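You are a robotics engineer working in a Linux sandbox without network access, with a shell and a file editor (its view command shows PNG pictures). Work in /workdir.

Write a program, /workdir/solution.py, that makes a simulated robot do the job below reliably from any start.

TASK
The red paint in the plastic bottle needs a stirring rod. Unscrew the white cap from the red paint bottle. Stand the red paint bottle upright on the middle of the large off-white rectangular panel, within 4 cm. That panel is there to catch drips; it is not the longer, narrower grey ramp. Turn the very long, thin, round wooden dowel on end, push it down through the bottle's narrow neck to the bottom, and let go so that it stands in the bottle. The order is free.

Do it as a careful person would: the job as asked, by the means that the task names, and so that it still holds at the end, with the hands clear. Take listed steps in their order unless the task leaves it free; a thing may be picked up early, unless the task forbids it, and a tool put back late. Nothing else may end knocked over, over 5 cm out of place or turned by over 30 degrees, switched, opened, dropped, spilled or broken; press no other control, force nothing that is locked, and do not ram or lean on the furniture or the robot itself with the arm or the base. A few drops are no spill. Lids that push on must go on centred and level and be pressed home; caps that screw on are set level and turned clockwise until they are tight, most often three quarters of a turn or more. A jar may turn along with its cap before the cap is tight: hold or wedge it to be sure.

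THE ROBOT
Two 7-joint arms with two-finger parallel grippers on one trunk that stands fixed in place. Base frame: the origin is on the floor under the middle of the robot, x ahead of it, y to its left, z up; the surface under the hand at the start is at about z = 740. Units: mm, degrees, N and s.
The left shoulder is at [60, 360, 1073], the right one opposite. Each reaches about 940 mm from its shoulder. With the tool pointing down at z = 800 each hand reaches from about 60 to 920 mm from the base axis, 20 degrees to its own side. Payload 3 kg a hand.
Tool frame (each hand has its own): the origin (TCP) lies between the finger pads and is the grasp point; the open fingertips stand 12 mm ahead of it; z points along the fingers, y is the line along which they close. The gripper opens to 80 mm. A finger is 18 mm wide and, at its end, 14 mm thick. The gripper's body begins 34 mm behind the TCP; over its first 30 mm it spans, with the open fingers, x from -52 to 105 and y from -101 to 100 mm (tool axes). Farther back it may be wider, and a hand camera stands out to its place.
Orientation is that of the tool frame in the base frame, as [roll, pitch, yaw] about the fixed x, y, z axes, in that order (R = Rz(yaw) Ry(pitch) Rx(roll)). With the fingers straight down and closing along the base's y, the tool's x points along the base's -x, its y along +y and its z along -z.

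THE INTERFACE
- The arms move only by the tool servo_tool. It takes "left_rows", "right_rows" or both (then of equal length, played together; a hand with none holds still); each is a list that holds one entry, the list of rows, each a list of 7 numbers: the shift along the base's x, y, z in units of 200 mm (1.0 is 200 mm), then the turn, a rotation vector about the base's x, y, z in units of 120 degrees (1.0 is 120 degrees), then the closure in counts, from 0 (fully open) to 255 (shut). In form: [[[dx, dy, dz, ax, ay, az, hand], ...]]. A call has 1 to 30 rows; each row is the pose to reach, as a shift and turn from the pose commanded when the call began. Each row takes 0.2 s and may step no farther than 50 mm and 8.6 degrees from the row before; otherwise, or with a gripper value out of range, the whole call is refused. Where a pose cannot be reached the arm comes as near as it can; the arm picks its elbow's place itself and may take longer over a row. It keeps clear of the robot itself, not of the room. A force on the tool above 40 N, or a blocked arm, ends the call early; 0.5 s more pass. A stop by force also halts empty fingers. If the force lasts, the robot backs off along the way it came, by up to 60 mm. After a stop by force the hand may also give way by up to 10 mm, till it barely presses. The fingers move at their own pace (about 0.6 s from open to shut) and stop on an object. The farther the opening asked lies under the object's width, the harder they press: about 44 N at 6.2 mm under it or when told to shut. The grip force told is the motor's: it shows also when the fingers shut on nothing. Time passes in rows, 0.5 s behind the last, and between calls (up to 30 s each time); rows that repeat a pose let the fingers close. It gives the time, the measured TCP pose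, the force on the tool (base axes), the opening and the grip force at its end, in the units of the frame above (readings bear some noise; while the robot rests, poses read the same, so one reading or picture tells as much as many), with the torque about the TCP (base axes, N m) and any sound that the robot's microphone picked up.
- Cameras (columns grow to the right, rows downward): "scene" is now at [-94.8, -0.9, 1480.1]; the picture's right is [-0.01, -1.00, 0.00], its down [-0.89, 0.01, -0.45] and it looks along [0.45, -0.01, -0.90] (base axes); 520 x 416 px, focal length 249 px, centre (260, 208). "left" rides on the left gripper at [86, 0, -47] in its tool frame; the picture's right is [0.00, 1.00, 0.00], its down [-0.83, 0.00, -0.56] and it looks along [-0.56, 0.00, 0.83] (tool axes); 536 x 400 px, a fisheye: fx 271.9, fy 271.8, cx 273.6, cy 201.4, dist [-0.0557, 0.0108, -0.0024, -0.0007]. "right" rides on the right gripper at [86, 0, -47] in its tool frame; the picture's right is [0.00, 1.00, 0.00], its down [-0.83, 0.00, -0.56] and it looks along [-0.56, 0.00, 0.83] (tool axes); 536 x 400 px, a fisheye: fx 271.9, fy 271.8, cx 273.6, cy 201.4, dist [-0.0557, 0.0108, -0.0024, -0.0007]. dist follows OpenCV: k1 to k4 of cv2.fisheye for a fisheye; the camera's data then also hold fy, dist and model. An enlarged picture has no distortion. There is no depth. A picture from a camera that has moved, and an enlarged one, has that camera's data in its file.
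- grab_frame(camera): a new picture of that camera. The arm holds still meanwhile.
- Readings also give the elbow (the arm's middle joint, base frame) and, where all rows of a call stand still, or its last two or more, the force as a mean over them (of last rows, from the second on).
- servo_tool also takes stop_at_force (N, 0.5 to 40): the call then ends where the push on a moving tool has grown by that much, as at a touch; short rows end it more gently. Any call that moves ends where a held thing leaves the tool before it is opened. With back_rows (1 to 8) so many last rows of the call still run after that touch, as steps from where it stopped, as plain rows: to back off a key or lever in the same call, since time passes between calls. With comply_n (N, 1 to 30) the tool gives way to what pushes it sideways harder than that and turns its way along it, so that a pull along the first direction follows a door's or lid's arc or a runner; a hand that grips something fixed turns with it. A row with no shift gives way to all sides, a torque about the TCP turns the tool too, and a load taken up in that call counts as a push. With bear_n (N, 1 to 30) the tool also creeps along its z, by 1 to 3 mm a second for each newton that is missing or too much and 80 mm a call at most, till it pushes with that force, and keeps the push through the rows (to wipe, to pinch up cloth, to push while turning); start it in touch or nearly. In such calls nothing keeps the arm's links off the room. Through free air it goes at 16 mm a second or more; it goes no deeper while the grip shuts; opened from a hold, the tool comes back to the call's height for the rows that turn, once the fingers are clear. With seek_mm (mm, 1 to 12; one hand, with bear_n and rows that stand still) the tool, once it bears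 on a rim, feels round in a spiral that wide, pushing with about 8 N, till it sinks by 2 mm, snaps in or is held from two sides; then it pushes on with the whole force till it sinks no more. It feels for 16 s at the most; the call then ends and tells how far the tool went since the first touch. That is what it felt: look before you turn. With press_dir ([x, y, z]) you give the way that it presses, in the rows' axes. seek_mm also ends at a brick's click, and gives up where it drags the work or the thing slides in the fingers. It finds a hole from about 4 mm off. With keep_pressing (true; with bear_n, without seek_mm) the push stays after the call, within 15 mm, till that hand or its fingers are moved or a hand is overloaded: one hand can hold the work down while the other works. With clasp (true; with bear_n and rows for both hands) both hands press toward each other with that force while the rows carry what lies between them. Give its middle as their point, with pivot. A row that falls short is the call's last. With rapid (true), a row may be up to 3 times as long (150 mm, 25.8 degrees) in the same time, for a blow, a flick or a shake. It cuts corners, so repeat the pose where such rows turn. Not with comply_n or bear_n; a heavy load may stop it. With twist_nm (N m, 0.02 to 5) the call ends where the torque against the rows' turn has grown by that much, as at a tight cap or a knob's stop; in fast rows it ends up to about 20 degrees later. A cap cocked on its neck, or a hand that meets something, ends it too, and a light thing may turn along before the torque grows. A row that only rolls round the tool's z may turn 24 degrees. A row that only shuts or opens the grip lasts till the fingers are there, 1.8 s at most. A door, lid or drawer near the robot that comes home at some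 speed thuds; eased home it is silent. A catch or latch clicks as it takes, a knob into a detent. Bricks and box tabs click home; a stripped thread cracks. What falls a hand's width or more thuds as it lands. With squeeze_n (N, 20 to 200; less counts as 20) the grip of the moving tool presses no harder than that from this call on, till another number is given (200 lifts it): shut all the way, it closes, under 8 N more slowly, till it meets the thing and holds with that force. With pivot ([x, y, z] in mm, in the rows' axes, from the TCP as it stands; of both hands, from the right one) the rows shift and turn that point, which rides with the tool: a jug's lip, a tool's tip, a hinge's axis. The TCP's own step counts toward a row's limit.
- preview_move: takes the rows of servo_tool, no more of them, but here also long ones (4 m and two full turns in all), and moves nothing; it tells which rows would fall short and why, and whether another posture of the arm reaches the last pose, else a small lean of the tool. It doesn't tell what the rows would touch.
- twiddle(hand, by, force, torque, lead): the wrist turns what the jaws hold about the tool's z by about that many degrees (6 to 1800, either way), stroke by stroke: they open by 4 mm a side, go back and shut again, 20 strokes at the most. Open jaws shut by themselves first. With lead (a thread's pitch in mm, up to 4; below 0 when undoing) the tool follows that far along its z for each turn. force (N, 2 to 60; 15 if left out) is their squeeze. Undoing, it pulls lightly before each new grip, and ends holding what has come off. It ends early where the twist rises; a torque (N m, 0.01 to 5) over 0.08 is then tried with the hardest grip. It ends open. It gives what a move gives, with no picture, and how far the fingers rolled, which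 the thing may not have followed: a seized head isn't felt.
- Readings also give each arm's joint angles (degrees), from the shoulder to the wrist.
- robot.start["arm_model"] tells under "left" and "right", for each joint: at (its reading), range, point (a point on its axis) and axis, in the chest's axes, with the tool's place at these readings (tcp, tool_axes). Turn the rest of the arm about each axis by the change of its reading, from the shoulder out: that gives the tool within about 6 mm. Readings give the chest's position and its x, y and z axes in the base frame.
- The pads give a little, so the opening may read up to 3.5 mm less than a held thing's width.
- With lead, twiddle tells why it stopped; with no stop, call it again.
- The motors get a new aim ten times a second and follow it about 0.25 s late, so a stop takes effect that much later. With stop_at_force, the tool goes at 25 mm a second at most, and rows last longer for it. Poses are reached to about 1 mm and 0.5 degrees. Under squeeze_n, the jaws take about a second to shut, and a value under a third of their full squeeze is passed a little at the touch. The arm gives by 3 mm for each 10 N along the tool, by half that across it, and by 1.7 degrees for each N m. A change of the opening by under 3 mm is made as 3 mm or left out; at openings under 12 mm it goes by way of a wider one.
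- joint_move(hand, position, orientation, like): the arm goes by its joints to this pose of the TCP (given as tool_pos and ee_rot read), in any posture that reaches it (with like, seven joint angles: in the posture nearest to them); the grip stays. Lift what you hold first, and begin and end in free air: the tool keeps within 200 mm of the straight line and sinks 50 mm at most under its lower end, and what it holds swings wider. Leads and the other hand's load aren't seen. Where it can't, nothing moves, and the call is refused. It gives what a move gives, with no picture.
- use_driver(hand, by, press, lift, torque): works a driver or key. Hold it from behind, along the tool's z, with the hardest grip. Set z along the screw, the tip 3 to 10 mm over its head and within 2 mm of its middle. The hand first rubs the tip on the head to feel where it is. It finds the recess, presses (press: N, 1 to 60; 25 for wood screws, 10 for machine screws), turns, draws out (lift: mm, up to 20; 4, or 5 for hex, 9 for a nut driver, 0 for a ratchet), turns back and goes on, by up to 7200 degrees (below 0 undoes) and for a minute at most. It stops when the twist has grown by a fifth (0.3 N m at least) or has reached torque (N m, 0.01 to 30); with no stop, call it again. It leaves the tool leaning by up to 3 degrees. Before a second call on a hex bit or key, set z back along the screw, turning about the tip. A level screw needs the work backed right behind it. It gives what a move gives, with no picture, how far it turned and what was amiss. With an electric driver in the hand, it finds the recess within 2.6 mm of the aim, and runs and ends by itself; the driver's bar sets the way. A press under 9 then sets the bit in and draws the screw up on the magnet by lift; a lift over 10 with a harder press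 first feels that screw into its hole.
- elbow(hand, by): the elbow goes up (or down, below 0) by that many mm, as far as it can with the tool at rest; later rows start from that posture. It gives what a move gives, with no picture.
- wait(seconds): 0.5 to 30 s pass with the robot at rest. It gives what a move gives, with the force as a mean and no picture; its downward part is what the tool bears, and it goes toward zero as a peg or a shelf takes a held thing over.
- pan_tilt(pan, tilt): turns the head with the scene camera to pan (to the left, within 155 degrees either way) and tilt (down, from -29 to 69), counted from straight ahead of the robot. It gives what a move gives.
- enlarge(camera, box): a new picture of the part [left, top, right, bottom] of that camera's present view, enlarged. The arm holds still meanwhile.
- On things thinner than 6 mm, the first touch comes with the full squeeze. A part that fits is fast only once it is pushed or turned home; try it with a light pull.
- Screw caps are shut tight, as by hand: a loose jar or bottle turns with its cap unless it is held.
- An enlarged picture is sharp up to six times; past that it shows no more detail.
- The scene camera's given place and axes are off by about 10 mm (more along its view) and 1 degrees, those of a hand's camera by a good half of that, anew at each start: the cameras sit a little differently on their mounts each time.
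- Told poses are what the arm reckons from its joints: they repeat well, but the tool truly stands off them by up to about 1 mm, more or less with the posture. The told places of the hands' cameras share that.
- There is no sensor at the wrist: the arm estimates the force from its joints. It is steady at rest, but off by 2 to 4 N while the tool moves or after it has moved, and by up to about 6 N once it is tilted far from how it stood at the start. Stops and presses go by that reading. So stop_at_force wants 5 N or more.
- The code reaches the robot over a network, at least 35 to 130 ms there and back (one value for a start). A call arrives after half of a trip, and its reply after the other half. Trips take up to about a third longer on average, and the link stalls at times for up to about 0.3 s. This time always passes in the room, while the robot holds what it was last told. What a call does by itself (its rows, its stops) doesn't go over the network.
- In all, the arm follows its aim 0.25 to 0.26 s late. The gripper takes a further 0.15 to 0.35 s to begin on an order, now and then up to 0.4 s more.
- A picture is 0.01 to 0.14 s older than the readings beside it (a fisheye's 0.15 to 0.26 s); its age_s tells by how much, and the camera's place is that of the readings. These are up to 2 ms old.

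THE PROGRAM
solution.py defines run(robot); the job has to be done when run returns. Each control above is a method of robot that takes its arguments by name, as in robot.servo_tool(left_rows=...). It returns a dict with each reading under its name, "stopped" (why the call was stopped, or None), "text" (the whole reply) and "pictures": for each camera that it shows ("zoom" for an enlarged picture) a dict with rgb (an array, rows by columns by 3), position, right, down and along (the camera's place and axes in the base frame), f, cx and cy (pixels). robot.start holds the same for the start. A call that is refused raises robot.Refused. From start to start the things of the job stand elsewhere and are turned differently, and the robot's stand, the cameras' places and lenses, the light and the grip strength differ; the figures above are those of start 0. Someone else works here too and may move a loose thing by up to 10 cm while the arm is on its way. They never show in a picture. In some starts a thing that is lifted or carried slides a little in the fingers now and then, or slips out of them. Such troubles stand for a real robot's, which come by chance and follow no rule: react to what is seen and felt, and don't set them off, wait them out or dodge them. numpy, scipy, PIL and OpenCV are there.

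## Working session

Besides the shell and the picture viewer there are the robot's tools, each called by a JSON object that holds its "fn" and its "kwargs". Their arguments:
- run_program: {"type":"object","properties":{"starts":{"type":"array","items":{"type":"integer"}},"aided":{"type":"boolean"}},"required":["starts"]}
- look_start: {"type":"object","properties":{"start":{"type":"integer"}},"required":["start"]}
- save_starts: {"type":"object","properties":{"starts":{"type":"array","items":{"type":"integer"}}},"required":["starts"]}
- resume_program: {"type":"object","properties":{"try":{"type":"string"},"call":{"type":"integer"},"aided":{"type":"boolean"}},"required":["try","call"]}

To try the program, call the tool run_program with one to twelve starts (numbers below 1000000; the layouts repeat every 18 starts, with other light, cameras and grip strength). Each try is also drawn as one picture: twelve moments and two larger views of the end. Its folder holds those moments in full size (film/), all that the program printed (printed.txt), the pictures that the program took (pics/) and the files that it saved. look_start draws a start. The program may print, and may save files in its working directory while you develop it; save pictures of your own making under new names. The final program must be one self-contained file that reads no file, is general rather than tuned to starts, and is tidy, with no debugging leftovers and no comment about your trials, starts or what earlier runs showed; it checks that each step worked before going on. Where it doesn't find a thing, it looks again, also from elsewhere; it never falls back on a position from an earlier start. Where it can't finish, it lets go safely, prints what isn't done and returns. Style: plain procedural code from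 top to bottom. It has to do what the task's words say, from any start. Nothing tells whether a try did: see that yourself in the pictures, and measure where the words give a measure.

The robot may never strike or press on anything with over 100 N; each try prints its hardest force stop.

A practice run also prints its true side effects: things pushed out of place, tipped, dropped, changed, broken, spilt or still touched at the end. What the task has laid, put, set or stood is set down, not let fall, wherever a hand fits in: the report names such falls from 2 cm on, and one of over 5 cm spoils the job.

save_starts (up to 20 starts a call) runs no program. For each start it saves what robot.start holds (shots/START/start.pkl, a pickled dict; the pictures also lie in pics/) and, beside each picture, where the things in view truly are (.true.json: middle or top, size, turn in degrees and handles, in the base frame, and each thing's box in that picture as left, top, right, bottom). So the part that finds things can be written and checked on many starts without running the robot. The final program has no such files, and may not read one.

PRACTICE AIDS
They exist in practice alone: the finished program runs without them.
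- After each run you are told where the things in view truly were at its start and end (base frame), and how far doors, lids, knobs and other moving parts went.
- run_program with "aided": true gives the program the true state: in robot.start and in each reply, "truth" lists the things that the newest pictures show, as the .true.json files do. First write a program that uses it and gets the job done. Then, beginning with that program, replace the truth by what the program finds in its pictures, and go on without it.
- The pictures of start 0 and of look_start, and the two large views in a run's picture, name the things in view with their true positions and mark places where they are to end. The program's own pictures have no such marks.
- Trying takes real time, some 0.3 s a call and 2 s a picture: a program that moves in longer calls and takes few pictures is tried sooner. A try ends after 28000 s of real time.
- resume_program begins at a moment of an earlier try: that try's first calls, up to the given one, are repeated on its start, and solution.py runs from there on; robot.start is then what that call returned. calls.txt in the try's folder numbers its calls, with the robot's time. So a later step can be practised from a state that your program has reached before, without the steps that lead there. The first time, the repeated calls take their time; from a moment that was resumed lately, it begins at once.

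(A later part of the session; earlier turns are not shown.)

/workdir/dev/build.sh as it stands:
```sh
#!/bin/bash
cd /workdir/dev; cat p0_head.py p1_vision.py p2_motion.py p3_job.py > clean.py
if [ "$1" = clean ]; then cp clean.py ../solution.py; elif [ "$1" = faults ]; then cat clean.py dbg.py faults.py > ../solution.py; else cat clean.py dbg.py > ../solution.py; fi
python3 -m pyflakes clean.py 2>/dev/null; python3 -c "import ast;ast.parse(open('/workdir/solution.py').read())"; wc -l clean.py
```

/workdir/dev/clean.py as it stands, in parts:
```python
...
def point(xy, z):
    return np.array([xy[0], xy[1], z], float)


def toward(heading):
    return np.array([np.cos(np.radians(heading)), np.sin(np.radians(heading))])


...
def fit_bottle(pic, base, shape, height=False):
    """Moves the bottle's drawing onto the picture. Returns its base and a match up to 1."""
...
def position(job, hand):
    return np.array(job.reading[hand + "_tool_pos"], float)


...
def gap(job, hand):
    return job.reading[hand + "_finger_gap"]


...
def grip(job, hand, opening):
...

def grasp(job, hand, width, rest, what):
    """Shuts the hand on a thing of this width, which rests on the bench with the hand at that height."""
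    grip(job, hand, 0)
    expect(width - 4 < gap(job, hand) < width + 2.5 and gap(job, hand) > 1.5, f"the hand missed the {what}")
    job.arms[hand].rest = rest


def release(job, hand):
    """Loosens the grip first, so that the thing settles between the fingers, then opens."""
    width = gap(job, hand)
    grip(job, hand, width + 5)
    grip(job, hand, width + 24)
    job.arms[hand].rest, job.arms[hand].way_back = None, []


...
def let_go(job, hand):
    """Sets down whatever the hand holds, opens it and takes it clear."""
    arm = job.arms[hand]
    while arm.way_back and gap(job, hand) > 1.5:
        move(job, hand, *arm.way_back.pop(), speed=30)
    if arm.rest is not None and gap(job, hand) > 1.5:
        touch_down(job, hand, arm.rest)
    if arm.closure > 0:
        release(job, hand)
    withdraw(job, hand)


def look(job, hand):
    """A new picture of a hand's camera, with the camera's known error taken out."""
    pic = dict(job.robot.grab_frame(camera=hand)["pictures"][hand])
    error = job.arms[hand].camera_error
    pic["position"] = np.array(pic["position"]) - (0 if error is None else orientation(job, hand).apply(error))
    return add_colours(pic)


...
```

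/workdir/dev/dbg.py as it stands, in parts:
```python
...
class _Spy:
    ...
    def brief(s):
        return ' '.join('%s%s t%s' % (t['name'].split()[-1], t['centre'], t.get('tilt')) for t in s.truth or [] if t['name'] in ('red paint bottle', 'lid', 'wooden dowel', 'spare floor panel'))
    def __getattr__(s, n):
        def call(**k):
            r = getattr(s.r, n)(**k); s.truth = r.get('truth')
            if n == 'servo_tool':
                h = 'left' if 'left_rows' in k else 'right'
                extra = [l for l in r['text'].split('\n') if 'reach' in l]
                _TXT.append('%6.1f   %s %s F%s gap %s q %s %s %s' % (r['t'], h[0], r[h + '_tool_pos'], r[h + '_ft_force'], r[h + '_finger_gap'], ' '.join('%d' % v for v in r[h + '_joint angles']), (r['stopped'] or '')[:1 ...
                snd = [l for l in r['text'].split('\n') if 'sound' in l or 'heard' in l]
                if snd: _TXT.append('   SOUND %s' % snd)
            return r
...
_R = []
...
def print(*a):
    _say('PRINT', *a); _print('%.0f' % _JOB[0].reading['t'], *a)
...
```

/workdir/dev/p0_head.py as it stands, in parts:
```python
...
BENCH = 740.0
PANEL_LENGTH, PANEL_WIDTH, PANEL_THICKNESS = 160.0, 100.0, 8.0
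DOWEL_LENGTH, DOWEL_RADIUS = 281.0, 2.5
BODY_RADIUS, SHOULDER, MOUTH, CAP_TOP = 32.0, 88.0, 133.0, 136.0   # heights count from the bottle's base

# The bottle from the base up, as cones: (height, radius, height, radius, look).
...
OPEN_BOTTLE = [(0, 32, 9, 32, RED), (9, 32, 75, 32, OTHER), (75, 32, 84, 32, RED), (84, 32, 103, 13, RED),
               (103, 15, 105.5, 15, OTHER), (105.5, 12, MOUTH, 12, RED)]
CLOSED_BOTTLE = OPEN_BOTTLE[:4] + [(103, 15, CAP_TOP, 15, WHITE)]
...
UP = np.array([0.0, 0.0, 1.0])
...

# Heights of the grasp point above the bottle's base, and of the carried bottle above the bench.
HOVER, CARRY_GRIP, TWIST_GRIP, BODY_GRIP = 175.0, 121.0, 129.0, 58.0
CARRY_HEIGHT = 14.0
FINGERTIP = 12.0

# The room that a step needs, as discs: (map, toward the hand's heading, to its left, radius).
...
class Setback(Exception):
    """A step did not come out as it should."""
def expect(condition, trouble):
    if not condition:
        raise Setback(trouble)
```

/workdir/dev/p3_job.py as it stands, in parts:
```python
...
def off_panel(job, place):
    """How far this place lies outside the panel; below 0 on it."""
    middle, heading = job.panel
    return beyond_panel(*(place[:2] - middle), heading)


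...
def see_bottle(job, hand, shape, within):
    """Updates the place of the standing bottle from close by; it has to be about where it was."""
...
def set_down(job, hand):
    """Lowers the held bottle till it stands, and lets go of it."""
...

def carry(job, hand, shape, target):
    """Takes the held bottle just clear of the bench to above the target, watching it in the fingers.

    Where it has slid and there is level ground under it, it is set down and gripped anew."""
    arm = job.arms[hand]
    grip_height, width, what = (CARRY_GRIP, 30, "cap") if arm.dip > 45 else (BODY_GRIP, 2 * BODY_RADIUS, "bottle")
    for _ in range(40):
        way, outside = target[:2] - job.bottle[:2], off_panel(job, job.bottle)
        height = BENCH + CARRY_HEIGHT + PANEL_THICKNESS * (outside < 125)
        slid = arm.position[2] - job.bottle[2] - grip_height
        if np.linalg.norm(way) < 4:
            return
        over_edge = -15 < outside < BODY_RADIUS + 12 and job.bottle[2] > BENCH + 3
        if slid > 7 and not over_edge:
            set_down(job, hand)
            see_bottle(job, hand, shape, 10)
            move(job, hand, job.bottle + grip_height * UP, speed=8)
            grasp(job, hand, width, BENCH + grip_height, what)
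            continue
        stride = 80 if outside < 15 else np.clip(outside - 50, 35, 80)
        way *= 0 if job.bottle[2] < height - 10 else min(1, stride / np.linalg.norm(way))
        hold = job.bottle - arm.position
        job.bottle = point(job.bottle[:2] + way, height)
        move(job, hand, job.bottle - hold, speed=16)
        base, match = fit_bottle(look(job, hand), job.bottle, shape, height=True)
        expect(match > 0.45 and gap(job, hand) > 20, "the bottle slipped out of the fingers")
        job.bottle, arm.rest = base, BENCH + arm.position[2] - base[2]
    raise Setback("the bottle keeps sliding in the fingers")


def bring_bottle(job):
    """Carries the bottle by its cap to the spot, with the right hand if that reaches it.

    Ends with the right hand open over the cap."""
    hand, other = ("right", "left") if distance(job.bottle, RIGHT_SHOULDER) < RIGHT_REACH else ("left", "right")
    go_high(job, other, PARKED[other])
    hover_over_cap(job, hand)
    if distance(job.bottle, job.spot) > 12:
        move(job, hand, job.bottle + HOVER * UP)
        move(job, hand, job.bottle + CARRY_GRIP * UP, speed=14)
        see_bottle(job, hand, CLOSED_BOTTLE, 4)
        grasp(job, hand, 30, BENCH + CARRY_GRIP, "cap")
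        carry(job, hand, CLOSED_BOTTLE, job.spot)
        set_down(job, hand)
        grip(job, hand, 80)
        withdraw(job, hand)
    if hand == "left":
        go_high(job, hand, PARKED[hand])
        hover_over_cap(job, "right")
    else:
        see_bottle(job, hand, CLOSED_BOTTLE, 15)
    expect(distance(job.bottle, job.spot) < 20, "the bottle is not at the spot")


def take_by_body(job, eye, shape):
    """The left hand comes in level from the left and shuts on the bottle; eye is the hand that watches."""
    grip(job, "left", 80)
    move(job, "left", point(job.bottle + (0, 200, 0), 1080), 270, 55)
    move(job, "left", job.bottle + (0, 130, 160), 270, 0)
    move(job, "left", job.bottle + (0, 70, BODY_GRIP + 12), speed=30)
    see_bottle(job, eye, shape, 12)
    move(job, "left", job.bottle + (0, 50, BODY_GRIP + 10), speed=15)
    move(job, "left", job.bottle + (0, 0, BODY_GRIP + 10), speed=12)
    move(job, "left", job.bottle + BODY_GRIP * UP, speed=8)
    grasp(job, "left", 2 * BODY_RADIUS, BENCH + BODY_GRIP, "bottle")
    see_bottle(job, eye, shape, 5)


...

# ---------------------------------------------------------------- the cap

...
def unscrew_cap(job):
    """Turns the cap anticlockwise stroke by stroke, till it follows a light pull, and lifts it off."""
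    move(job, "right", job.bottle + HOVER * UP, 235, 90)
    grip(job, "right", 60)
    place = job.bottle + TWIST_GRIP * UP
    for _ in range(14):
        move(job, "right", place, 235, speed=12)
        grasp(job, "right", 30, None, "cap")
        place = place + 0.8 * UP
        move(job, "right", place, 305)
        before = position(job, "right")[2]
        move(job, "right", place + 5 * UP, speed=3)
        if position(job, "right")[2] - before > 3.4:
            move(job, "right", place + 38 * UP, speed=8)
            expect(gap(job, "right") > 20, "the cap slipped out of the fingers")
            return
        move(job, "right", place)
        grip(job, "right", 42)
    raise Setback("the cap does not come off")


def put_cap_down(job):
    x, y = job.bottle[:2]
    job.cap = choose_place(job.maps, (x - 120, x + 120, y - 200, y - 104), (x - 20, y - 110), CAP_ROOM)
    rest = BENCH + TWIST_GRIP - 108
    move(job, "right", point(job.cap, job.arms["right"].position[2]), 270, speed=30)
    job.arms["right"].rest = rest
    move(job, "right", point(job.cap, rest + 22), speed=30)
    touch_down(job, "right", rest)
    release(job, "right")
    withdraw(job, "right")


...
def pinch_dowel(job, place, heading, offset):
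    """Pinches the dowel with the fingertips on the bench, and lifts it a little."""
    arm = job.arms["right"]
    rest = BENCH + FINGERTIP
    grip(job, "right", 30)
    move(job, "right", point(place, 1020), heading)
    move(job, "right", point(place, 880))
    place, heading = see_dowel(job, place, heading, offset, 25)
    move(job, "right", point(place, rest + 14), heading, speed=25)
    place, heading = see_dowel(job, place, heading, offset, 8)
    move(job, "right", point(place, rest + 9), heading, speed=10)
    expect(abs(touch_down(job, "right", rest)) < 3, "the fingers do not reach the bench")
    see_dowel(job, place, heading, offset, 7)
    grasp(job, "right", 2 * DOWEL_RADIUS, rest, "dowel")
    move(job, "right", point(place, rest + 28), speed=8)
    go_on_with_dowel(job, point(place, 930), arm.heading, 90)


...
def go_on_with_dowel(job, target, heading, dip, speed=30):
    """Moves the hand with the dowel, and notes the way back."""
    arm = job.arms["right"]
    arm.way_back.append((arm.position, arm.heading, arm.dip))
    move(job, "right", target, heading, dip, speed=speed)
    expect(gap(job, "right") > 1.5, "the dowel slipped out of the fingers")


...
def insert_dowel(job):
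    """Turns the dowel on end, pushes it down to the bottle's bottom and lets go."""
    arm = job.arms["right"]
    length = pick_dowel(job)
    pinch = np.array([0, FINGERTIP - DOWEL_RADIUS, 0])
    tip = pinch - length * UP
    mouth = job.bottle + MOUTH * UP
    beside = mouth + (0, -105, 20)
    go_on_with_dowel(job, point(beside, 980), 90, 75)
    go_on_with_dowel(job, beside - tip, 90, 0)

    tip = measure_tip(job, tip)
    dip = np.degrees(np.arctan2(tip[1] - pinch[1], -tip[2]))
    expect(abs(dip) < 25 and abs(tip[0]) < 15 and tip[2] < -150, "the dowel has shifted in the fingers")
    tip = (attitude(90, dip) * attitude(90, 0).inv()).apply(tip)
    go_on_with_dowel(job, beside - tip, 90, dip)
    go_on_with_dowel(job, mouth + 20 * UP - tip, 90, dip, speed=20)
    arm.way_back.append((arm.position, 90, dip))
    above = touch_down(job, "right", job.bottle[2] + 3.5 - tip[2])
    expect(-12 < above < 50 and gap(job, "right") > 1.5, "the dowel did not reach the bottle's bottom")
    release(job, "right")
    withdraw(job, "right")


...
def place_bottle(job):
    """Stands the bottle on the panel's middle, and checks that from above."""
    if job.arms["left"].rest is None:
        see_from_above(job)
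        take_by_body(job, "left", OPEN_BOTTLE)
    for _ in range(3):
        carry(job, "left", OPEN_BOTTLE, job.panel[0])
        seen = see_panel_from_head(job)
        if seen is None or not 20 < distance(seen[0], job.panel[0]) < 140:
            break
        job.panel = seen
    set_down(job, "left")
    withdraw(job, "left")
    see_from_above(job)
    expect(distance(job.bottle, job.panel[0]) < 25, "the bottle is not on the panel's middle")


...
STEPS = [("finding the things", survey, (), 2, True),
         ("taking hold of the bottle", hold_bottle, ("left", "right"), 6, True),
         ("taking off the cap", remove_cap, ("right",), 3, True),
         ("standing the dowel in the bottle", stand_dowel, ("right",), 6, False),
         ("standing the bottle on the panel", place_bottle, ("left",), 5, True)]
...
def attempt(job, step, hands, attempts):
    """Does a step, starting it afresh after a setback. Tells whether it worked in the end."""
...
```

```bash
cd /workdir; cat > dev/slides.py <<'EOF'
import re,sys,glob
import numpy as np
tot=0;T=0
for f in sorted(sum([glob.glob('runs/%s_*/trace.txt'%k) for k in sys.argv[1:]],[])):
    last=None;prev=None;out=[];n=0;hand=None;inj=False
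    for l in open(f):
        m=re.match(r'\s*([\d.]+)   ([lr]) \[([^]]*)\].* gap ([\d.]+)',l)
        if m:
            last=(float(m[1]),m[2],np.array([float(v) for v in m[3].split(',')]),float(m[4]))
            if 'left the tool' in l: out.append('LOST %s t%.0f gap%.0f'%(m[2],last[0],last[3]))
            if last[3]>66 or (last[1]=='r' and last[3]>33): prev=None
            continue
        if 'FAULT' in l and ('slide' in l or 'drop' in l): out.append('inj')
        m=re.match(r'\s*([\d.]+) fit_bottle .* -> \(\[([^]]*)\], ([-\d.]+)\) < carry',l)
        if m:
            b=np.array([float(v) for v in m[2].split()]); rel=b-last[2]; n+=1
            nominal=np.array([0,0,-58. if last[3]>45 else -121.])
            d=rel-(prev[0] if prev else nominal)
            k=prev[1]+1 if prev else 0
            if d[2]<-4.5: out.append('%s#%d dz%.0f lag%.0f z%.0f'%('body' if last[3]>45 else 'cap',k,d[2],np.hypot(*d[:2]),b[2]))
            prev=(rel,k)
    tot+=n
    if out: print(f.split('/')[1],n,'|',' ; '.join(out))
print(tot,'strides')
EOF
python3 dev/slides.py 013 014 015 017 018 022 023
```

```text
013_start1 0 | LOST r t28 gap0
014_start13 15 | body#0 dz-17 lag1 z741
017_start102 11 | body#0 dz-19 lag1 z740
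017_start105 14 | cap#0 dz-20 lag2 z739 ; cap#1 dz-19 lag3 z741
017_start107 11 | body#0 dz-18 lag1 z740
018_start118 12 | body#0 dz-18 lag0 z740
022_start208 12 | body#1 dz-27 lag9 z740
022_start209 12 | cap#1 dz-18 lag12 z741
022_start210 11 | body#0 dz-19 lag1 z740
023_start120 11 | inj ; body#0 dz-24 lag6 z740
023_start121 17 | inj ; body#0 dz-23 lag7 z740 ; body#1 dz-12 lag0 z751 ; body#3 dz-15 lag5 z747
023_start122 11 | inj ; body#0 dz-23 lag27 z739 ; LOST l t224 gap46
023_start123 10 | inj ; cap#0 dz-210 lag276 z491
023_start124 10 | inj ; body#0 dz-23 lag12 z740
023_start125 9 | inj ; body#0 dz-23 lag4 z739 ; LOST l t221 gap53
023_start126 11 | inj ; body#0 dz-16 lag2 z747
023_start127 15 | LOST r t153 gap0 ; body#1 dz-17 lag14 z739 ; body#1 dz-16 lag17 z739 ; inj ; body#0 dz-23 lag4 z739 ; body#0 dz-20 lag1 z742
531 strides
```

```bash
cd /workdir; python3 - <<'EOF'
p='dev/p0_head.py'
s=open(p).read()
s=s.replace('''# Heights of the grasp point above the bottle's base, and of the carried bottle above the bench.
HOVER, CARRY_GRIP, TWIST_GRIP, BODY_GRIP = 175.0, 121.0, 129.0, 58.0
CARRY_HEIGHT = 14.0
FINGERTIP = 12.0
''','''# Heights of the grasp point above the bottle's base. A level hand passes under the one that twists the cap at
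# LOW_GRIP, and clears the panel at BODY_GRIP.
HOVER, TWIST_GRIP, CAP_GRIP, BODY_GRIP, LOW_GRIP = 175.0, 129.0, 121.0, 62.0, 58.0
CARRY_HEIGHT = BENCH + PANEL_THICKNESS + 8
FINGERTIP = 12.0
''')
s=s.replace('''BODY_RADIUS, SHOULDER, MOUTH, CAP_TOP = 32.0, 88.0, 133.0, 136.0   # heights count from the bottle's base
''','''BODY_RADIUS, CAP_RADIUS = 32.0, 15.0
SHOULDER, CAP_RIM, MOUTH, CAP_TOP = 88.0, 108.0, 133.0, 136.0   # heights above the bottle's base
''')
open(p,'w').write(s)

p='dev/p2_motion.py'
s=open(p).read()
old=s[s.index('def grasp('):s.index('def release(')]
s=s.replace(old,'''def holds(job, hand):
    """Whether something keeps the fingers from closing as far as they were told to."""
    return gap(job, hand) > 80 * (1 - job.arms[hand].closure / 255) + 1.5


def grasp(job, hand, radius, rest, what):
    """Shuts the hand on a round thing, which rests on the bench with the hand at the height rest.

    The fingers close only as far as their full force needs, so they cannot squeeze it out past their tips."""
    width = 2 * radius
    grip(job, hand, max(width - 9, 0))
    expect(holds(job, hand) and width - 4 < gap(job, hand) < width + 2.5, f"the hand missed the {what}")
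    job.arms[hand].rest = rest


''')
s=s.replace("while arm.way_back and gap(job, hand) > 1.5:","while arm.way_back and holds(job, hand):")
s=s.replace("if arm.rest is not None and gap(job, hand) > 1.5:","if arm.rest is not None and holds(job, hand):")
open(p,'w').write(s)

p='dev/p3_job.py'
s=open(p).read()
old=s[s.index('def carry('):s.index('def bring_bottle(')]
s=s.replace(old,'''def carry(job, hand, shape, target):
    """Takes the held bottle slowly and low to above the target, watching it in the fingers after each stride.

    The strides are short where it could catch on the panel's edge. Where it has slid and there is level ground
    under it, it is set down and gripped anew."""
    arm = job.arms[hand]
    height, radius, what = (CAP_GRIP, CAP_RADIUS, "cap") if arm.dip > 45 else (BODY_GRIP, BODY_RADIUS, "bottle")
    edge_from, edge_to = -15, BODY_RADIUS + 12
    for _ in range(70):
        way, outside = target[:2] - job.bottle[:2], off_panel(job, job.bottle)
        if np.linalg.norm(way) < 4:
            return
        over_edge = edge_from < outside < edge_to and job.bottle[2] > BENCH + 3
        if arm.position[2] - job.bottle[2] > height + 7 and not over_edge:
            set_down(job, hand)
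            see_bottle(job, hand, shape, 15)
            move(job, hand, job.bottle + height * UP, speed=8)
            grasp(job, hand, radius, BENCH + height, what)
            continue
        stride = 60 if outside < edge_from else np.clip(outside - edge_to, 12, 60)
        way *= 0 if job.bottle[2] < CARRY_HEIGHT - 6 else min(1, stride / np.linalg.norm(way))
        hold = job.bottle - arm.position
        job.bottle = point(job.bottle[:2] + way, CARRY_HEIGHT)
        move(job, hand, job.bottle - hold, speed=7)
        base, match = fit_bottle(look(job, hand), job.bottle, shape, height=True)
        expect(match > 0.45 and holds(job, hand), "the bottle slipped out of the fingers")
        job.bottle, arm.rest = base, BENCH + arm.position[2] - base[2]
    raise Setback("the bottle keeps sliding in the fingers")


''')
s=s.replace("CARRY_GRIP","CAP_GRIP")
s=s.replace('grasp(job, hand, 30, BENCH + CAP_GRIP, "cap")','grasp(job, hand, CAP_RADIUS, BENCH + CAP_GRIP, "cap")')
old=s[s.index('def take_by_body('):s.index('# ---------------------------------------------------------------- the cap')]
s=s.replace(old,'''def take_by_body(job, eye, shape, height):
    """The left hand comes in level from the left and shuts on the bottle; eye is the hand that watches."""
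    grip(job, "left", 80)
    move(job, "left", point(job.bottle + (0, 200, 0), 1080), 270, 55)
    move(job, "left", job.bottle + (0, 130, 160), 270, 0)
    move(job, "left", job.bottle + (0, 70, height + 12), speed=30)
    see_bottle(job, eye, shape, 12)
    move(job, "left", job.bottle + (0, 50, height + 10), speed=15)
    move(job, "left", job.bottle + (0, 0, height + 10), speed=12)
    move(job, "left", job.bottle + height * UP, speed=8)
    grasp(job, "left", BODY_RADIUS, BENCH + height, "bottle")
    see_bottle(job, eye, shape, 5)


def hold_bottle(job):
    bring_bottle(job)
    take_by_body(job, "right", CLOSED_BOTTLE, LOW_GRIP)


''')
s=s.replace('grasp(job, "right", 30, None, "cap")','grasp(job, "right", CAP_RADIUS, None, "cap")')
s=s.replace('expect(gap(job, "right") > 20, "the cap slipped','expect(holds(job, "right"), "the cap slipped')
s=s.replace("rest = BENCH + TWIST_GRIP - 108","rest = BENCH + TWIST_GRIP - CAP_RIM")
s=s.replace('grasp(job, "right", 2 * DOWEL_RADIUS, rest, "dowel")','grasp(job, "right", DOWEL_RADIUS, rest, "dowel")')
s=s.replace('expect(gap(job, "right") > 1.5, "the dowel slipped','expect(holds(job, "right"), "the dowel slipped')
s=s.replace('50 and gap(job, "right") > 1.5,','50 and holds(job, "right"),')
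s=s.replace('take_by_body(job, "left", OPEN_BOTTLE)','take_by_body(job, "left", OPEN_BOTTLE, BODY_GRIP)')
open(p,'w').write(s)

p='dev/dbg.py'
s=open(p).read()
s=s.replace("F%s gap %s q %s %s %s' % (r['t'], h[0], r[h + '_tool_pos'], r[h + '_ft_force'], r[h + '_finger_gap'],","F%s gap %s G%s q %s %s %s' % (r['t'], h[0], r[h + '_tool_pos'], r[h + '_ft_force'], r[h + '_finger_gap'], r[h + '_grasp_force'],")
open(p,'w').write(s)
EOF
cat > dev/faults.py <<'EOF'

# ======== development only: loosens the grip in mid-stride near the panel's edge, several times over ========
import random as _rnd
_rnd.seed(_time.time_ns())
_LIM = []
_mv = move
def move(job, hand, target, *a, **k):
    if hand == 'left' and k.get('speed') == 7 and job.arms['left'].dip < 45 and _LIM and off_panel(job, job.bottle) < _LIM[0]:
        _LIM.pop(); print('FAULT slide at', round(off_panel(job, job.bottle)))
        robot = job.robot
        class Loose:
            def servo_tool(s, left_rows):
                rows = left_rows[0]; shut = rows[0][6]
                rows = [r[:6] + [int(255 * (1 - 66.5 / 80)) if i < 2 else shut] for i, r in enumerate(rows + rows[-1:] * 3)]
                return robot.servo_tool(left_rows=[rows])
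        job.robot = Loose()
        try: return _mv(job, hand, target, *a, **k)
        finally: job.robot = robot
    return _mv(job, hand, target, *a, **k)
_pb = place_bottle
def place_bottle(job):
    for i in range(4):
        _LIM[:] = [_rnd.uniform(-5, 45)]
        ok = attempt(job, _pb, ('left',), 4)
        print('ROUND', i, ok, _R[0].brief())
        if not ok or i == 3: return
        take_by_body(job, 'left', OPEN_BOTTLE, BODY_GRIP)
        carry(job, 'left', OPEN_BOTTLE, job.panel[0] + 165 * toward(270 + _rnd.uniform(-20, 20)))
STEPS[4] = (STEPS[4][0], place_bottle, ('left',), 1, True)
EOF
dev/build.sh faults; grep -n "gap(job" dev/clean.py
```

```text
1024 clean.py
380:def gap(job, hand):
445:    return gap(job, hand) > 80 * (1 - job.arms[hand].closure / 255) + 1.5
454:    expect(holds(job, hand) and width - 4 < gap(job, hand) < width + 2.5, f"the hand missed the {what}")
460:    width = gap(job, hand)
```

{"fn": "run_program", "kwargs": {"starts": [128,129,131,132,133,134], "aided": true}}

```text
start 128: the program ran to its end; ended at 502 s after 325 calls; force stops 0; side effects: none; picture: runs/024_start128/film.png
truly, at the start (base frame, mm): red paint bottle middle [481.0, 37.0, 806.0], turned -3.0 degrees; spare floor panel middle [492.0, 364.0, 744.0], turned -66.0 degrees; wooden dowel middle [450.0, -222.0, 742.0], turned -30.0 degrees; spare wheel middle [670.0, -245.0, 751.0], turned -90.0 degrees; lid middle [481.0, 37.0, 862.0], turned -3.0 degrees; green battery middle [680.0, -350.0, 750.0], turned -86.0 degrees; far cab door middle [549.0, -545.0, 899.0], turned to 0.0 degrees (shut 0.0, open 80.0); model timber middle [750.0, -160.0, 747.0], turned -86.0 degrees; model timber middle [735.0, -138.0, 747.0], turned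 -85.0 degrees; model pallet middle [775.0, -255.0, 745.0], turned -99.0 degrees; model timber middle [760.0, -75.0, 747.0], turned -104.0 degrees; model skip middle [680.0, 5.0, 763.0], turned 0.0 degrees; paint brush middle [764.0, 291.0, 745.0], turned 5.0 degrees; model pallet middle [795.0, -375.0, 745.0], turned -69.0 degrees; blue model drum middle [895.0, -150.0, 771.0], turned -90.0 degrees; paint stirrer middle [791.0, 334.0, 744.0], turned -10.0 degrees
truly, at the end (base frame, mm): red paint bottle middle [493.0, 365.0, 814.0], turned -5.0 degrees; spare floor panel middle [490.0, 371.0, 744.0], turned -68.0 degrees; wooden dowel middle [494.0, 357.0, 889.0], turned -176.0 degrees; lid middle [460.0, -73.0, 754.0], turned -119.0 degrees; model skip middle [680.0, 5.0, 763.0], turned 0.0 degrees; spare wheel middle [670.0, -245.0, 751.0], turned -90.0 degrees; model timber middle [735.0, -138.0, 747.0], turned -85.0 degrees; model timber middle [760.0, -75.0, 747.0], turned -104.0 degrees; model timber middle [750.0, -160.0, 747.0], turned -86.0 degrees
truly, parts that move: far cab door turns from 0 (shut) to 80 (open) degrees: 0 at the start, 0 to 0 on the way, 0 at the end; near cab door turns from 0 (shut) to 80 (open) degrees: 0 at the start, 0 to 0 on the way, 0 at the end; truck front wheels turns from 0 (shut) to 360 (open) degrees: -0 at the start, -0 to -0 on the way, -0 at the end; drill switch turns from 0 (shut) to 24 (open) degrees: -0 at the start, -0 to -0 on the way, -0 at the end
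204 FAULT slide at -14
238 ROUND 0 True bottle[504.0, 363.0, 814.0] t0 panel[492.0, 364.0, 744.0] t0 dowel[498.0, 364.0, 892.0] t2 lid[460.0, -73.0, 754.0] t0
282 FAULT slide at 0
331 ROUND 1 True bottle[497.0, 362.0, 814.0] t0 panel[492.0, 364.0, 744.0] t0 dowel[495.0, 355.0, 892.0] t7 lid[460.0, -73.0, 754.0] t0
367 FAULT slide at 20
414 ROUND 2 True bottle[497.0, 362.0, 814.0] t0 panel[491.0, 368.0, 744.0] t0 dowel[498.0, 354.0, 889.0] t14 lid[460.0, -73.0, 754.0] t0
453 FAULT slide at 9
502 ROUND 3 True bottle[493.0, 365.0, 814.0] t0 panel[490.0, 371.0, 744.0] t0 dowel[494.0, 357.0, 889.0] t14 lid[460.0, -73.0, 754.0] t0
502 The open bottle stands on the panel with the dowel in it.

start 129: the program ran to its end; ended at 289 s after 166 calls; force stops 0; side effects: none; picture: runs/024_start129/film.png
truly, at the start (base frame, mm): red paint bottle middle [401.0, 151.0, 806.0], turned 122.0 degrees; spare floor panel middle [465.0, 431.0, 744.0], turned -24.0 degrees; wooden dowel middle [450.0, -172.0, 742.0], turned -30.0 degrees; lid middle [401.0, 151.0, 862.0], turned 121.0 degrees; model skip middle [680.0, 55.0, 763.0], turned 0.0 degrees; spare wheel middle [670.0, -195.0, 751.0], turned -90.0 degrees
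truly, at the end (base frame, mm): red paint bottle middle [431.0, 225.0, 808.0], turned 175.0 degrees; spare floor panel middle [466.0, 433.0, 744.0], turned -22.0 degrees; wooden dowel middle [419.0, 234.0, 884.0], turned -145.0 degrees; lid middle [429.0, -68.0, 754.0], turned 4.0 degrees; model skip middle [680.0, 55.0, 763.0], turned 0.0 degrees; spare wheel middle [670.0, -195.0, 751.0], turned -90.0 degrees; model timber middle [735.0, -88.0, 747.0], turned -85.0 degrees; model timber middle [750.0, -110.0, 747.0], turned -86.0 degrees; model timber middle [760.0, -25.0, 747.0], turned -104.0 degrees
truly, parts that move: near cab door turns from 0 (shut) to 80 (open) degrees: 0 at the start, 0 to 0 on the way, 0 at the end; far cab door turns from 0 (shut) to 80 (open) degrees: 0 at the start, 0 to 0 on the way, 0 at the end; truck front wheels turns from 0 (shut) to 360 (open) degrees: -0 at the start, -0 to -0 on the way, -0 at the end
220 FAULT slide at 16
222 Setback: the bottle slipped out of the fingers.
245 Setback: the bottle is not where it was.
265 Setback: the bottle is not where it was.
284 Setback: the bottle is not where it was.
289 ROUND 0 False bottle[433.0, 224.0, 808.0] t4 panel[466.0, 433.0, 744.0] t0 dowel[427.0, 233.0, 884.0] t12 lid[429.0, -68.0, 754.0] t0
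289 The open bottle stands on the panel with the dowel in it.

start 131: the program ran to its end; ended at 374 s after 227 calls; force stops 0; side effects: dowel does not stay where it was left; picture: runs/024_start131/film.png
truly, at the start (base frame, mm): red paint bottle middle [412.0, 50.0, 806.0], turned 3.0 degrees; spare floor panel middle [476.0, 311.0, 744.0], turned 21.0 degrees; wooden dowel middle [450.0, -222.0, 742.0], turned -30.0 degrees; lid middle [412.0, 50.0, 862.0], turned 3.0 degrees; model skip middle [680.0, 5.0, 763.0], turned 0.0 degrees; spare wheel middle [670.0, -245.0, 751.0], turned -90.0 degrees; paint brush middle [764.0, 291.0, 745.0], turned 5.0 degrees; model timber middle [735.0, -138.0, 747.0], turned -85.0 degrees; paint stirrer middle [791.0, 334.0, 744.0], turned -10.0 degrees; model timber middle [750.0, -160.0, 747.0], turned -86.0 degrees; model timber middle [760.0, -75.0, 747.0], turned -104.0 degrees
truly, at the end (base frame, mm): red paint bottle middle [459.0, 127.0, 808.0], turned -75.0 degrees; spare floor panel middle [471.0, 333.0, 744.0], turned 11.0 degrees; wooden dowel middle [469.0, 118.0, 886.0], turned -104.0 degrees; lid middle [460.0, -70.0, 754.0], turned -112.0 degrees; model skip middle [680.0, 5.0, 763.0], turned 0.0 degrees; spare wheel middle [670.0, -245.0, 751.0], turned -90.0 degrees; model timber middle [735.0, -138.0, 747.0], turned -85.0 degrees; model timber middle [760.0, -75.0, 747.0], turned -104.0 degrees; model timber middle [750.0, -160.0, 747.0], turned -86.0 degrees
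truly, parts that move: near cab door turns from 0 (shut) to 80 (open) degrees: 0 at the start, 0 to 0 on the way, 0 at the end; far cab door turns from 0 (shut) to 80 (open) degrees: 0 at the start, 0 to 0 on the way, 0 at the end; truck front wheels turns from 0 (shut) to 360 (open) degrees: -0 at the start, -0 to -0 on the way, -0 at the end
215 FAULT slide at 13
258 ROUND 0 True bottle[480.0, 306.0, 814.0] t0 panel[475.0, 316.0, 744.0] t0 dowel[483.0, 299.0, 891.0] t8 lid[460.0, -70.0, 754.0] t0
303 FAULT slide at -5
306 Setback: the bottle slipped out of the fingers.
329 Setback: the bottle is not where it was.
349 Setback: the bottle is not where it was.
370 Setback: the bottle is not where it was.
374 ROUND 1 False bottle[457.0, 132.0, 808.0] t3 panel[471.0, 333.0, 744.0] t0 dowel[461.0, 141.0, 886.0] t14 lid[460.0, -70.0, 754.0] t0
374 The open bottle stands on the panel with the dowel in it.

start 132: the program ran to its end; ended at 532 s after 376 calls; force stops 0; side effects: none; picture: runs/024_start132/film.png
truly, at the start (base frame, mm): red paint bottle middle [568.0, 34.0, 806.0], turned -50.0 degrees; spare floor panel middle [455.0, 440.0, 744.0], turned 146.0 degrees; wooden dowel middle [450.0, -272.0, 742.0], turned -30.0 degrees; lid middle [568.0, 34.0, 862.0], turned -50.0 degrees; model skip middle [680.0, -45.0, 763.0], turned 0.0 degrees; model timber middle [735.0, -188.0, 747.0], turned -85.0 degrees; spare wheel middle [670.0, -295.0, 751.0], turned -90.0 degrees; model timber middle [750.0, -210.0, 747.0], turned -86.0 degrees; model timber middle [760.0, -125.0, 747.0], turned -104.0 degrees
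truly, at the end (base frame, mm): red paint bottle middle [452.0, 440.0, 814.0], turned -76.0 degrees; spare floor panel middle [458.0, 452.0, 744.0], turned 150.0 degrees; wooden dowel middle [452.0, 433.0, 889.0], turned 91.0 degrees; lid middle [460.0, -70.0, 754.0], turned -165.0 degrees; model skip middle [680.0, -45.0, 763.0], turned 0.0 degrees; model timber middle [735.0, -188.0, 747.0], turned -85.0 degrees; model timber middle [760.0, -125.0, 747.0], turned -104.0 degrees
truly, parts that move: near cab door turns from 0 (shut) to 80 (open) degrees: 0 at the start, 0 to 0 on the way, 0 at the end; far cab door turns from 0 (shut) to 80 (open) degrees: 0 at the start, 0 to 0 on the way, 0 at the end; truck front wheels turns from 0 (shut) to 360 (open) degrees: -0 at the start, -0 to -0 on the way, -0 at the end
224 FAULT slide at 13
269 ROUND 0 True bottle[448.0, 440.0, 814.0] t0 panel[456.0, 446.0, 744.0] t0 dowel[454.0, 445.0, 889.0] t13 lid[460.0, -70.0, 754.0] t0
311 FAULT slide at 23
356 ROUND 1 True bottle[452.0, 440.0, 814.0] t0 panel[456.0, 446.0, 744.0] t0 dowel[457.0, 434.0, 889.0] t14 lid[460.0, -70.0, 754.0] t0
404 FAULT slide at -12
445 ROUND 2 True bottle[452.0, 440.0, 814.0] t0 panel[456.0, 446.0, 744.0] t0 dowel[456.0, 433.0, 889.0] t14 lid[460.0, -70.0, 754.0] t0
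488 FAULT slide at 11
532 ROUND 3 True bottle[452.0, 440.0, 814.0] t0 panel[458.0, 452.0, 744.0] t0 dowel[452.0, 433.0, 889.0] t14 lid[460.0, -70.0, 754.0] t0
532 The open bottle stands on the panel with the dowel in it.

start 133: the program ran to its end; ended at 570 s after 404 calls; force stops 0; side effects: none; picture: runs/024_start133/film.png
truly, at the start (base frame, mm): red paint bottle middle [454.0, 20.0, 806.0], turned -114.0 degrees; spare floor panel middle [496.0, 521.0, 744.0], turned -42.0 degrees; wooden dowel middle [500.0, -172.0, 742.0], turned -30.0 degrees; lid middle [454.0, 20.0, 862.0], turned -114.0 degrees; spare wheel middle [720.0, -195.0, 751.0], turned -90.0 degrees; model skip middle [730.0, 55.0, 763.0], turned 0.0 degrees; model timber middle [785.0, -88.0, 747.0], turned -85.0 degrees; model timber middle [800.0, -110.0, 747.0], turned -86.0 degrees; model timber middle [810.0, -25.0, 747.0], turned -104.0 degrees
truly, at the end (base frame, mm): red paint bottle middle [497.0, 528.0, 814.0], turned -111.0 degrees; spare floor panel middle [499.0, 531.0, 744.0], turned -38.0 degrees; wooden dowel middle [496.0, 520.0, 889.0], turned 174.0 degrees; lid middle [475.0, -72.0, 754.0], turned 132.0 degrees; model skip middle [730.0, 55.0, 763.0], turned 0.0 degrees; spare wheel middle [720.0, -195.0, 751.0], turned -90.0 degrees
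truly, parts that move: near cab door turns from 0 (shut) to 80 (open) degrees: 0 at the start, 0 to 0 on the way, 0 at the end; truck front wheels turns from 0 (shut) to 360 (open) degrees: -0 at the start, -0 to -0 on the way, -0 at the end; far cab door turns from 0 (shut) to 80 (open) degrees: 0 at the start, 0 to 0 on the way, 0 at the end
229 FAULT slide at 3
263 ROUND 0 True bottle[498.0, 522.0, 814.0] t0 panel[496.0, 521.0, 744.0] t0 dowel[491.0, 523.0, 892.0] t6 lid[475.0, -72.0, 754.0] t0
308 FAULT slide at 16
353 ROUND 1 True bottle[496.0, 519.0, 814.0] t0 panel[498.0, 524.0, 744.0] t0 dowel[488.0, 521.0, 889.0] t14 lid[475.0, -72.0, 754.0] t0
412 FAULT slide at 25
464 ROUND 2 True bottle[496.0, 524.0, 814.0] t0 panel[497.0, 528.0, 744.0] t0 dowel[488.0, 525.0, 889.0] t14 lid[475.0, -72.0, 754.0] t0
507 FAULT slide at 22
570 ROUND 3 True bottle[497.0, 528.0, 814.0] t0 panel[499.0, 531.0, 744.0] t0 dowel[496.0, 520.0, 889.0] t14 lid[475.0, -72.0, 754.0] t0
570 The open bottle stands on the panel with the dowel in it.

start 134: the program ran to its end; ended at 590 s after 398 calls; force stops 1, the hardest at 40 N; side effects: paint red tipped; spilled 134 ml or g; paint red was not pressed home; something was spilt; red paint bottle was let fall 4 cm into its place; picture: runs/024_start134/film.png
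truly, at the start (base frame, mm): red paint bottle middle [564.0, -103.0, 806.0], turned 85.0 degrees; spare floor panel middle [414.0, 382.0, 744.0], turned -178.0 degrees; wooden dowel middle [450.0, -272.0, 742.0], turned -30.0 degrees; lid middle [564.0, -103.0, 862.0], turned 85.0 degrees; far cab door middle [549.0, -595.0, 899.0], turned to 0.0 degrees (shut 0.0, open 80.0); near cab door middle [375.0, -595.0, 899.0], turned to 0.0 degrees (shut 0.0, open 80.0); spare wheel middle [670.0, -295.0, 751.0], turned -90.0 degrees; green battery middle [680.0, -400.0, 750.0], turned -86.0 degrees; model truck middle [462.0, -807.0, 885.0], turned -90.0 degrees; truck front wheels middle [462.0, -615.0, 783.0], turned to -0.0 degrees (shut 0.0, open 360.0); model pallet middle [775.0, -305.0, 745.0], turned -99.0 degrees; model timber middle [735.0, -188.0, 747.0], turned -85.0 degrees
truly, at the end (base frame, mm): red paint bottle middle [383.0, 275.0, 771.0], turned -45.0 degrees; spare floor panel middle [415.0, 389.0, 744.0], turned -179.0 degrees; wooden dowel middle [286.0, 175.0, 733.0], turned -117.0 degrees; lid middle [463.0, -68.0, 754.0], turned -33.0 degrees; model skip middle [680.0, -45.0, 763.0], turned 0.0 degrees; model timber middle [760.0, -125.0, 747.0], turned -104.0 degrees; model timber middle [735.0, -188.0, 747.0], turned -85.0 degrees
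truly, parts that move: far cab door turns from 0 (shut) to 80 (open) degrees: 0 at the start, 0 to 0 on the way, 0 at the end; near cab door turns from 0 (shut) to 80 (open) degrees: 0 at the start, 0 to 0 on the way, 0 at the end; truck front wheels turns from 0 (shut) to 360 (open) degrees: -0 at the start, -0 to -0 on the way, -0 at the end
155 Setback: the hand missed the dowel.
260 FAULT slide at -15
289 ROUND 0 True bottle[421.0, 384.0, 814.0] t0 panel[414.0, 382.0, 744.0] t0 dowel[421.0, 391.0, 892.0] t3 lid[463.0, -68.0, 754.0] t0
331 FAULT slide at 30
380 ROUND 1 True bottle[413.0, 384.0, 814.0] t0 panel[414.0, 382.0, 744.0] t0 dowel[406.0, 380.0, 892.0] t6 lid[463.0, -68.0, 754.0] t0
427 FAULT slide at -5
479 ROUND 2 True bottle[413.0, 384.0, 814.0] t0 panel[414.0, 384.0, 744.0] t0 dowel[419.0, 387.0, 892.0] t6 lid[463.0, -68.0, 754.0] t0
524 FAULT slide at 7
526 Setback: the bottle slipped out of the fingers.
554 Setback: the upright bottle with the panel is not to be seen.
572 Setback: the upright bottle with the panel is not to be seen.
590 Setback: the upright bottle with the panel is not to be seen.
590 ROUND 3 False bottle[383.0, 275.0, 771.0] t91 panel[415.0, 389.0, 744.0] t0 dowel[286.0, 175.0, 733.0] t113 lid[463.0, -68.0, 754.0] t0
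590 The open bottle stands on the panel with the dowel in it.
```

```bash
cd /workdir; f(){ tac runs/024_start$1/trace.txt | sed '/FAULT slide/q' | tac | sed -E 's/ panel\[[^]]*\] t0//; s/lid\[.*//; s/ q [-0-9 ]+ / /; s/stopped in row [0-9]+ \(left hand\): //' | head -$2 | cut -c1-140; }; for s in 129 131 134; do echo "== $s"; grep -B3 "FAULT slide" runs/024_start$s/trace.txt | tail -4 | head -3 | sed -E 's/lid\[.*//' | cut -c1-160; f $s 13; done; grep -h -o "gap [0-9.]* G[0-9.]*" runs/024_start128/trace.txt | awk '{print int($2), $3}' | sort | uniq -c | awk '$1>3' | tr '\n' ';'; grep -B6 -A1 "missed the dowel" runs/024_start134/trace.txt | head -8 | cut -c1-190
```

```text
== 129
 220.1   l [466.9, 346.9, 814.7] F[1.8, 1.4, -2.1] gap 63.3 G29.1 q -16 41 -10 125 68 100 9  
 220.1 PIC 31 carry<place_bottle bottle[467.0, 345.0, 823.0] t0 panel[465.0, 431.0, 744.0] t0 dowel[467.0, 352.0, 901.0] t4 
 220.1 fit_bottle ({}, [467.1 346.4 756. ]) -> ([466.9 346.2 756. ], 0.85) < carry
 220.1 PRINT FAULT slide at 16
 222.3   l [466.9, 358.9, 814.5] F[2.2, 1.0, 0.7] gap 54.9 G0.2 
 222.3 PIC 32 carry<place_bottle bottle[471.0, 318.0, 807.0] t2 dowel[475.0, 308.0, 884.0] t14 
 222.3 fit_bottle ({}, [466.5 358.1 756. ]) -> ([475.6 312.5 739.8], 0.83) < carry
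 222.3 PRINT Setback: the bottle slipped out of the fingers.
 224.1   l [466.8, 358.9, 814.4] F[1.8, 1.0, 0.7] gap 59.7 G0.0 
 225.2   l [466.8, 358.9, 814.4] F[1.8, 0.9, 0.6] gap 78.7 G0.0 
 226.8   l [467.3, 414.8, 824.8] F[0.3, -0.8, -0.2] gap 78.7 G0.0 
 229.3   l [467.4, 443.9, 1089.6] F[0.8, 1.6, 1.3] gap 78.7 G0.0 
 234.3   l [405.3, 395.4, 1164.2] F[0.8, -0.2, 1.9] gap 78.7 G0.0 
 234.3 PIC 33 search<see_from_above bottle[469.0, 276.0, 806.0] t0 dowel[471.0, 271.0, 883.0] t11 
 234.3 fit_bottle ({}, [455.1 274.1 740. ]) -> ([458.9 270.3 740. ], 0.64) < find_bottle
 234.3 find_panel  -> ([460. 432.], 156) < find_both
== 131
 302.9   l [494.8, 255.9, 818.7] F[-0.5, -0.8, -1.5] gap 61.2 G30.0 q -9 40 -4 127 78 95 11  
 302.9 PIC 53 carry<place_bottle bottle[495.0, 258.0, 823.0] t0 panel[475.0, 316.0, 744.0] t0 dowel[499.0, 252.0, 900.0] t8 
 302.9 fit_bottle ({}, [494.7 256.6 756. ]) -> ([494.7 256.9 756.5], 0.82) < carry
 302.9 PRINT FAULT slide at -5
 305.7   l [491.6, 267.3, 818.1] F[1.2, -0.8, 2.9] gap 55.4 G0.1 
 305.7 PIC 54 carry<place_bottle bottle[486.0, 217.0, 809.0] t7 dowel[480.0, 200.0, 890.0] t18 
 305.7 fit_bottle ({}, [491.6 268.5 756. ]) -> ([489.9 221.2 739.5], 0.76) < carry
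 305.7 PRINT Setback: the bottle slipped out of the fingers.
 307.7   l [491.6, 267.3, 818.1] F[1.2, -0.8, 2.8] gap 60.1 G0.1 
 308.9   l [491.6, 267.3, 818.1] F[1.2, -0.8, 2.9] gap 79.2 G0.1 
 310.4   l [491.2, 322.4, 828.0] F[0.6, -0.4, 0.5] gap 79.2 G0.1 
 313.0   l [492.0, 352.4, 1089.8] F[1.0, -2.2, 0.3] gap 79.2 G0.0 
 318.1   l [426.1, 290.7, 1165.1] F[-1.0, -1.8, 1.2] gap 79.2 G0.0 
 318.1 PIC 55 search<see_from_above bottle[462.0, 241.0, 809.0] t7 dowel[477.0, 245.0, 884.0] t19 
 318.1 fit_bottle ({}, [453.1 225.1 748. ]) -> ([458.4 219.3 748. ], 0.53) < find_bottle
 318.1 find_panel  -> ([476. 324.], 12) < find_both
== 134
 524.2   l [404.2, 312.7, 819.2] F[-5.9, -5.1, -3.0] gap 62.0 G41.6 q -11 36 -13 137 69 99 2  
 524.2 PIC 111 carry<place_bottle bottle[404.0, 314.0, 824.0] t0 panel[414.0, 384.0, 744.0] t0 dowel[410.0, 318.0, 901.0] t7 
 524.2 fit_bottle ({}, [403.9 314.3 756. ]) -> ([403.6 315.  757.2], 0.79) < carry
 524.2 PRINT FAULT slide at 7
 526.5   l [405.3, 324.1, 817.6] F[-6.6, -2.9, -1.4] gap 55.0 G0.1 
   SOUND ['heard: thud']
 526.5 PIC 112 carry<place_bottle bottle[438.0, 278.0, 772.0] t90 dowel[518.0, 226.0, 783.0] t80 
 526.5 fit_bottle ({}, [405.  326.9 756. ]) -> ([367.1 224.5 545.2], 0.66) < carry
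 526.5 PRINT Setback: the bottle slipped out of the fingers.
 529.2   l [405.3, 324.1, 817.6] F[-6.6, -2.9, -1.4] gap 60.1 G0.1 
   SOUND ['heard: thud, thud']
 530.4   l [405.3, 324.1, 817.6] F[-6.7, -2.9, -1.4] gap 79.2 G0.1 
   SOUND ['heard: thud, thud']
 532.0   l [405.5, 379.5, 827.3] F[-5.8, -2.7, -2.3] gap 79.2 G0.1 
 534.6   l [405.3, 409.3, 1090.3] F[-3.9, -0.9, -3.2] gap 79.2 G0.0 
 539.6   l [348.0, 355.0, 1164.7] F[1.6, 1.3, 0.6] gap 79.2 G0.0 
      5 28 G25.6;      6 30 G0.1;      5 62 G31.6;      6 62 G31.7;      4 62 G31.8;      4 62 G31.9;      4 63 G26.0;      7 63 G26.4;     21 80 G0.0;     27 80 G0.1;      5 80 G0.2; 152.5   r [421.7, -315.9, 752.7] F[0.9, -0.2, 1.2] gap 30.1 G0.1 q -11 21 8 155 -44 4 -20 stopped in row 5 (right hand): the force on the tool changed by as much as was asked; the commanded
 154.1   r [421.6, -315.9, 752.7] F[0.9, -0.3, 1.6] gap 30.1 G0.1 q -11 21 8 155 -44 4 -20 stopped in row 5 (right hand): the force on the tool changed by as much as was asked; the commanded
 154.1 touch_down (, right, 752.00) -> 0.70 < pinch_dowel
 154.1 PIC 19 see_dowel<w bottle[484.0, 41.0, 807.0] t0 panel[414.0, 382.0, 744.0] t0 dowel[450.0, -272.0, 742.0] t90 lid[463.0, -68.0, 754.0] t0
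 154.1 see_dowel (, [ 422.2 -315.6], 240.32, 50.00, 7) -> ([ 422.2 -316.2], 240.25) < pinch_dowel
 155.4   r [421.8, -315.0, 753.1] F[1.8, 0.6, -0.7] gap 12.1 G4.8 q -11 21 8 155 -43 4 -20 stopped in row 1 (right hand): the force on the tool passed its limit at 40 N (the readings are fro
 155.4 pinch_dowel RAISED the hand missed the dowel
 155.4 PRINT Setback: the hand missed the dowel.
```

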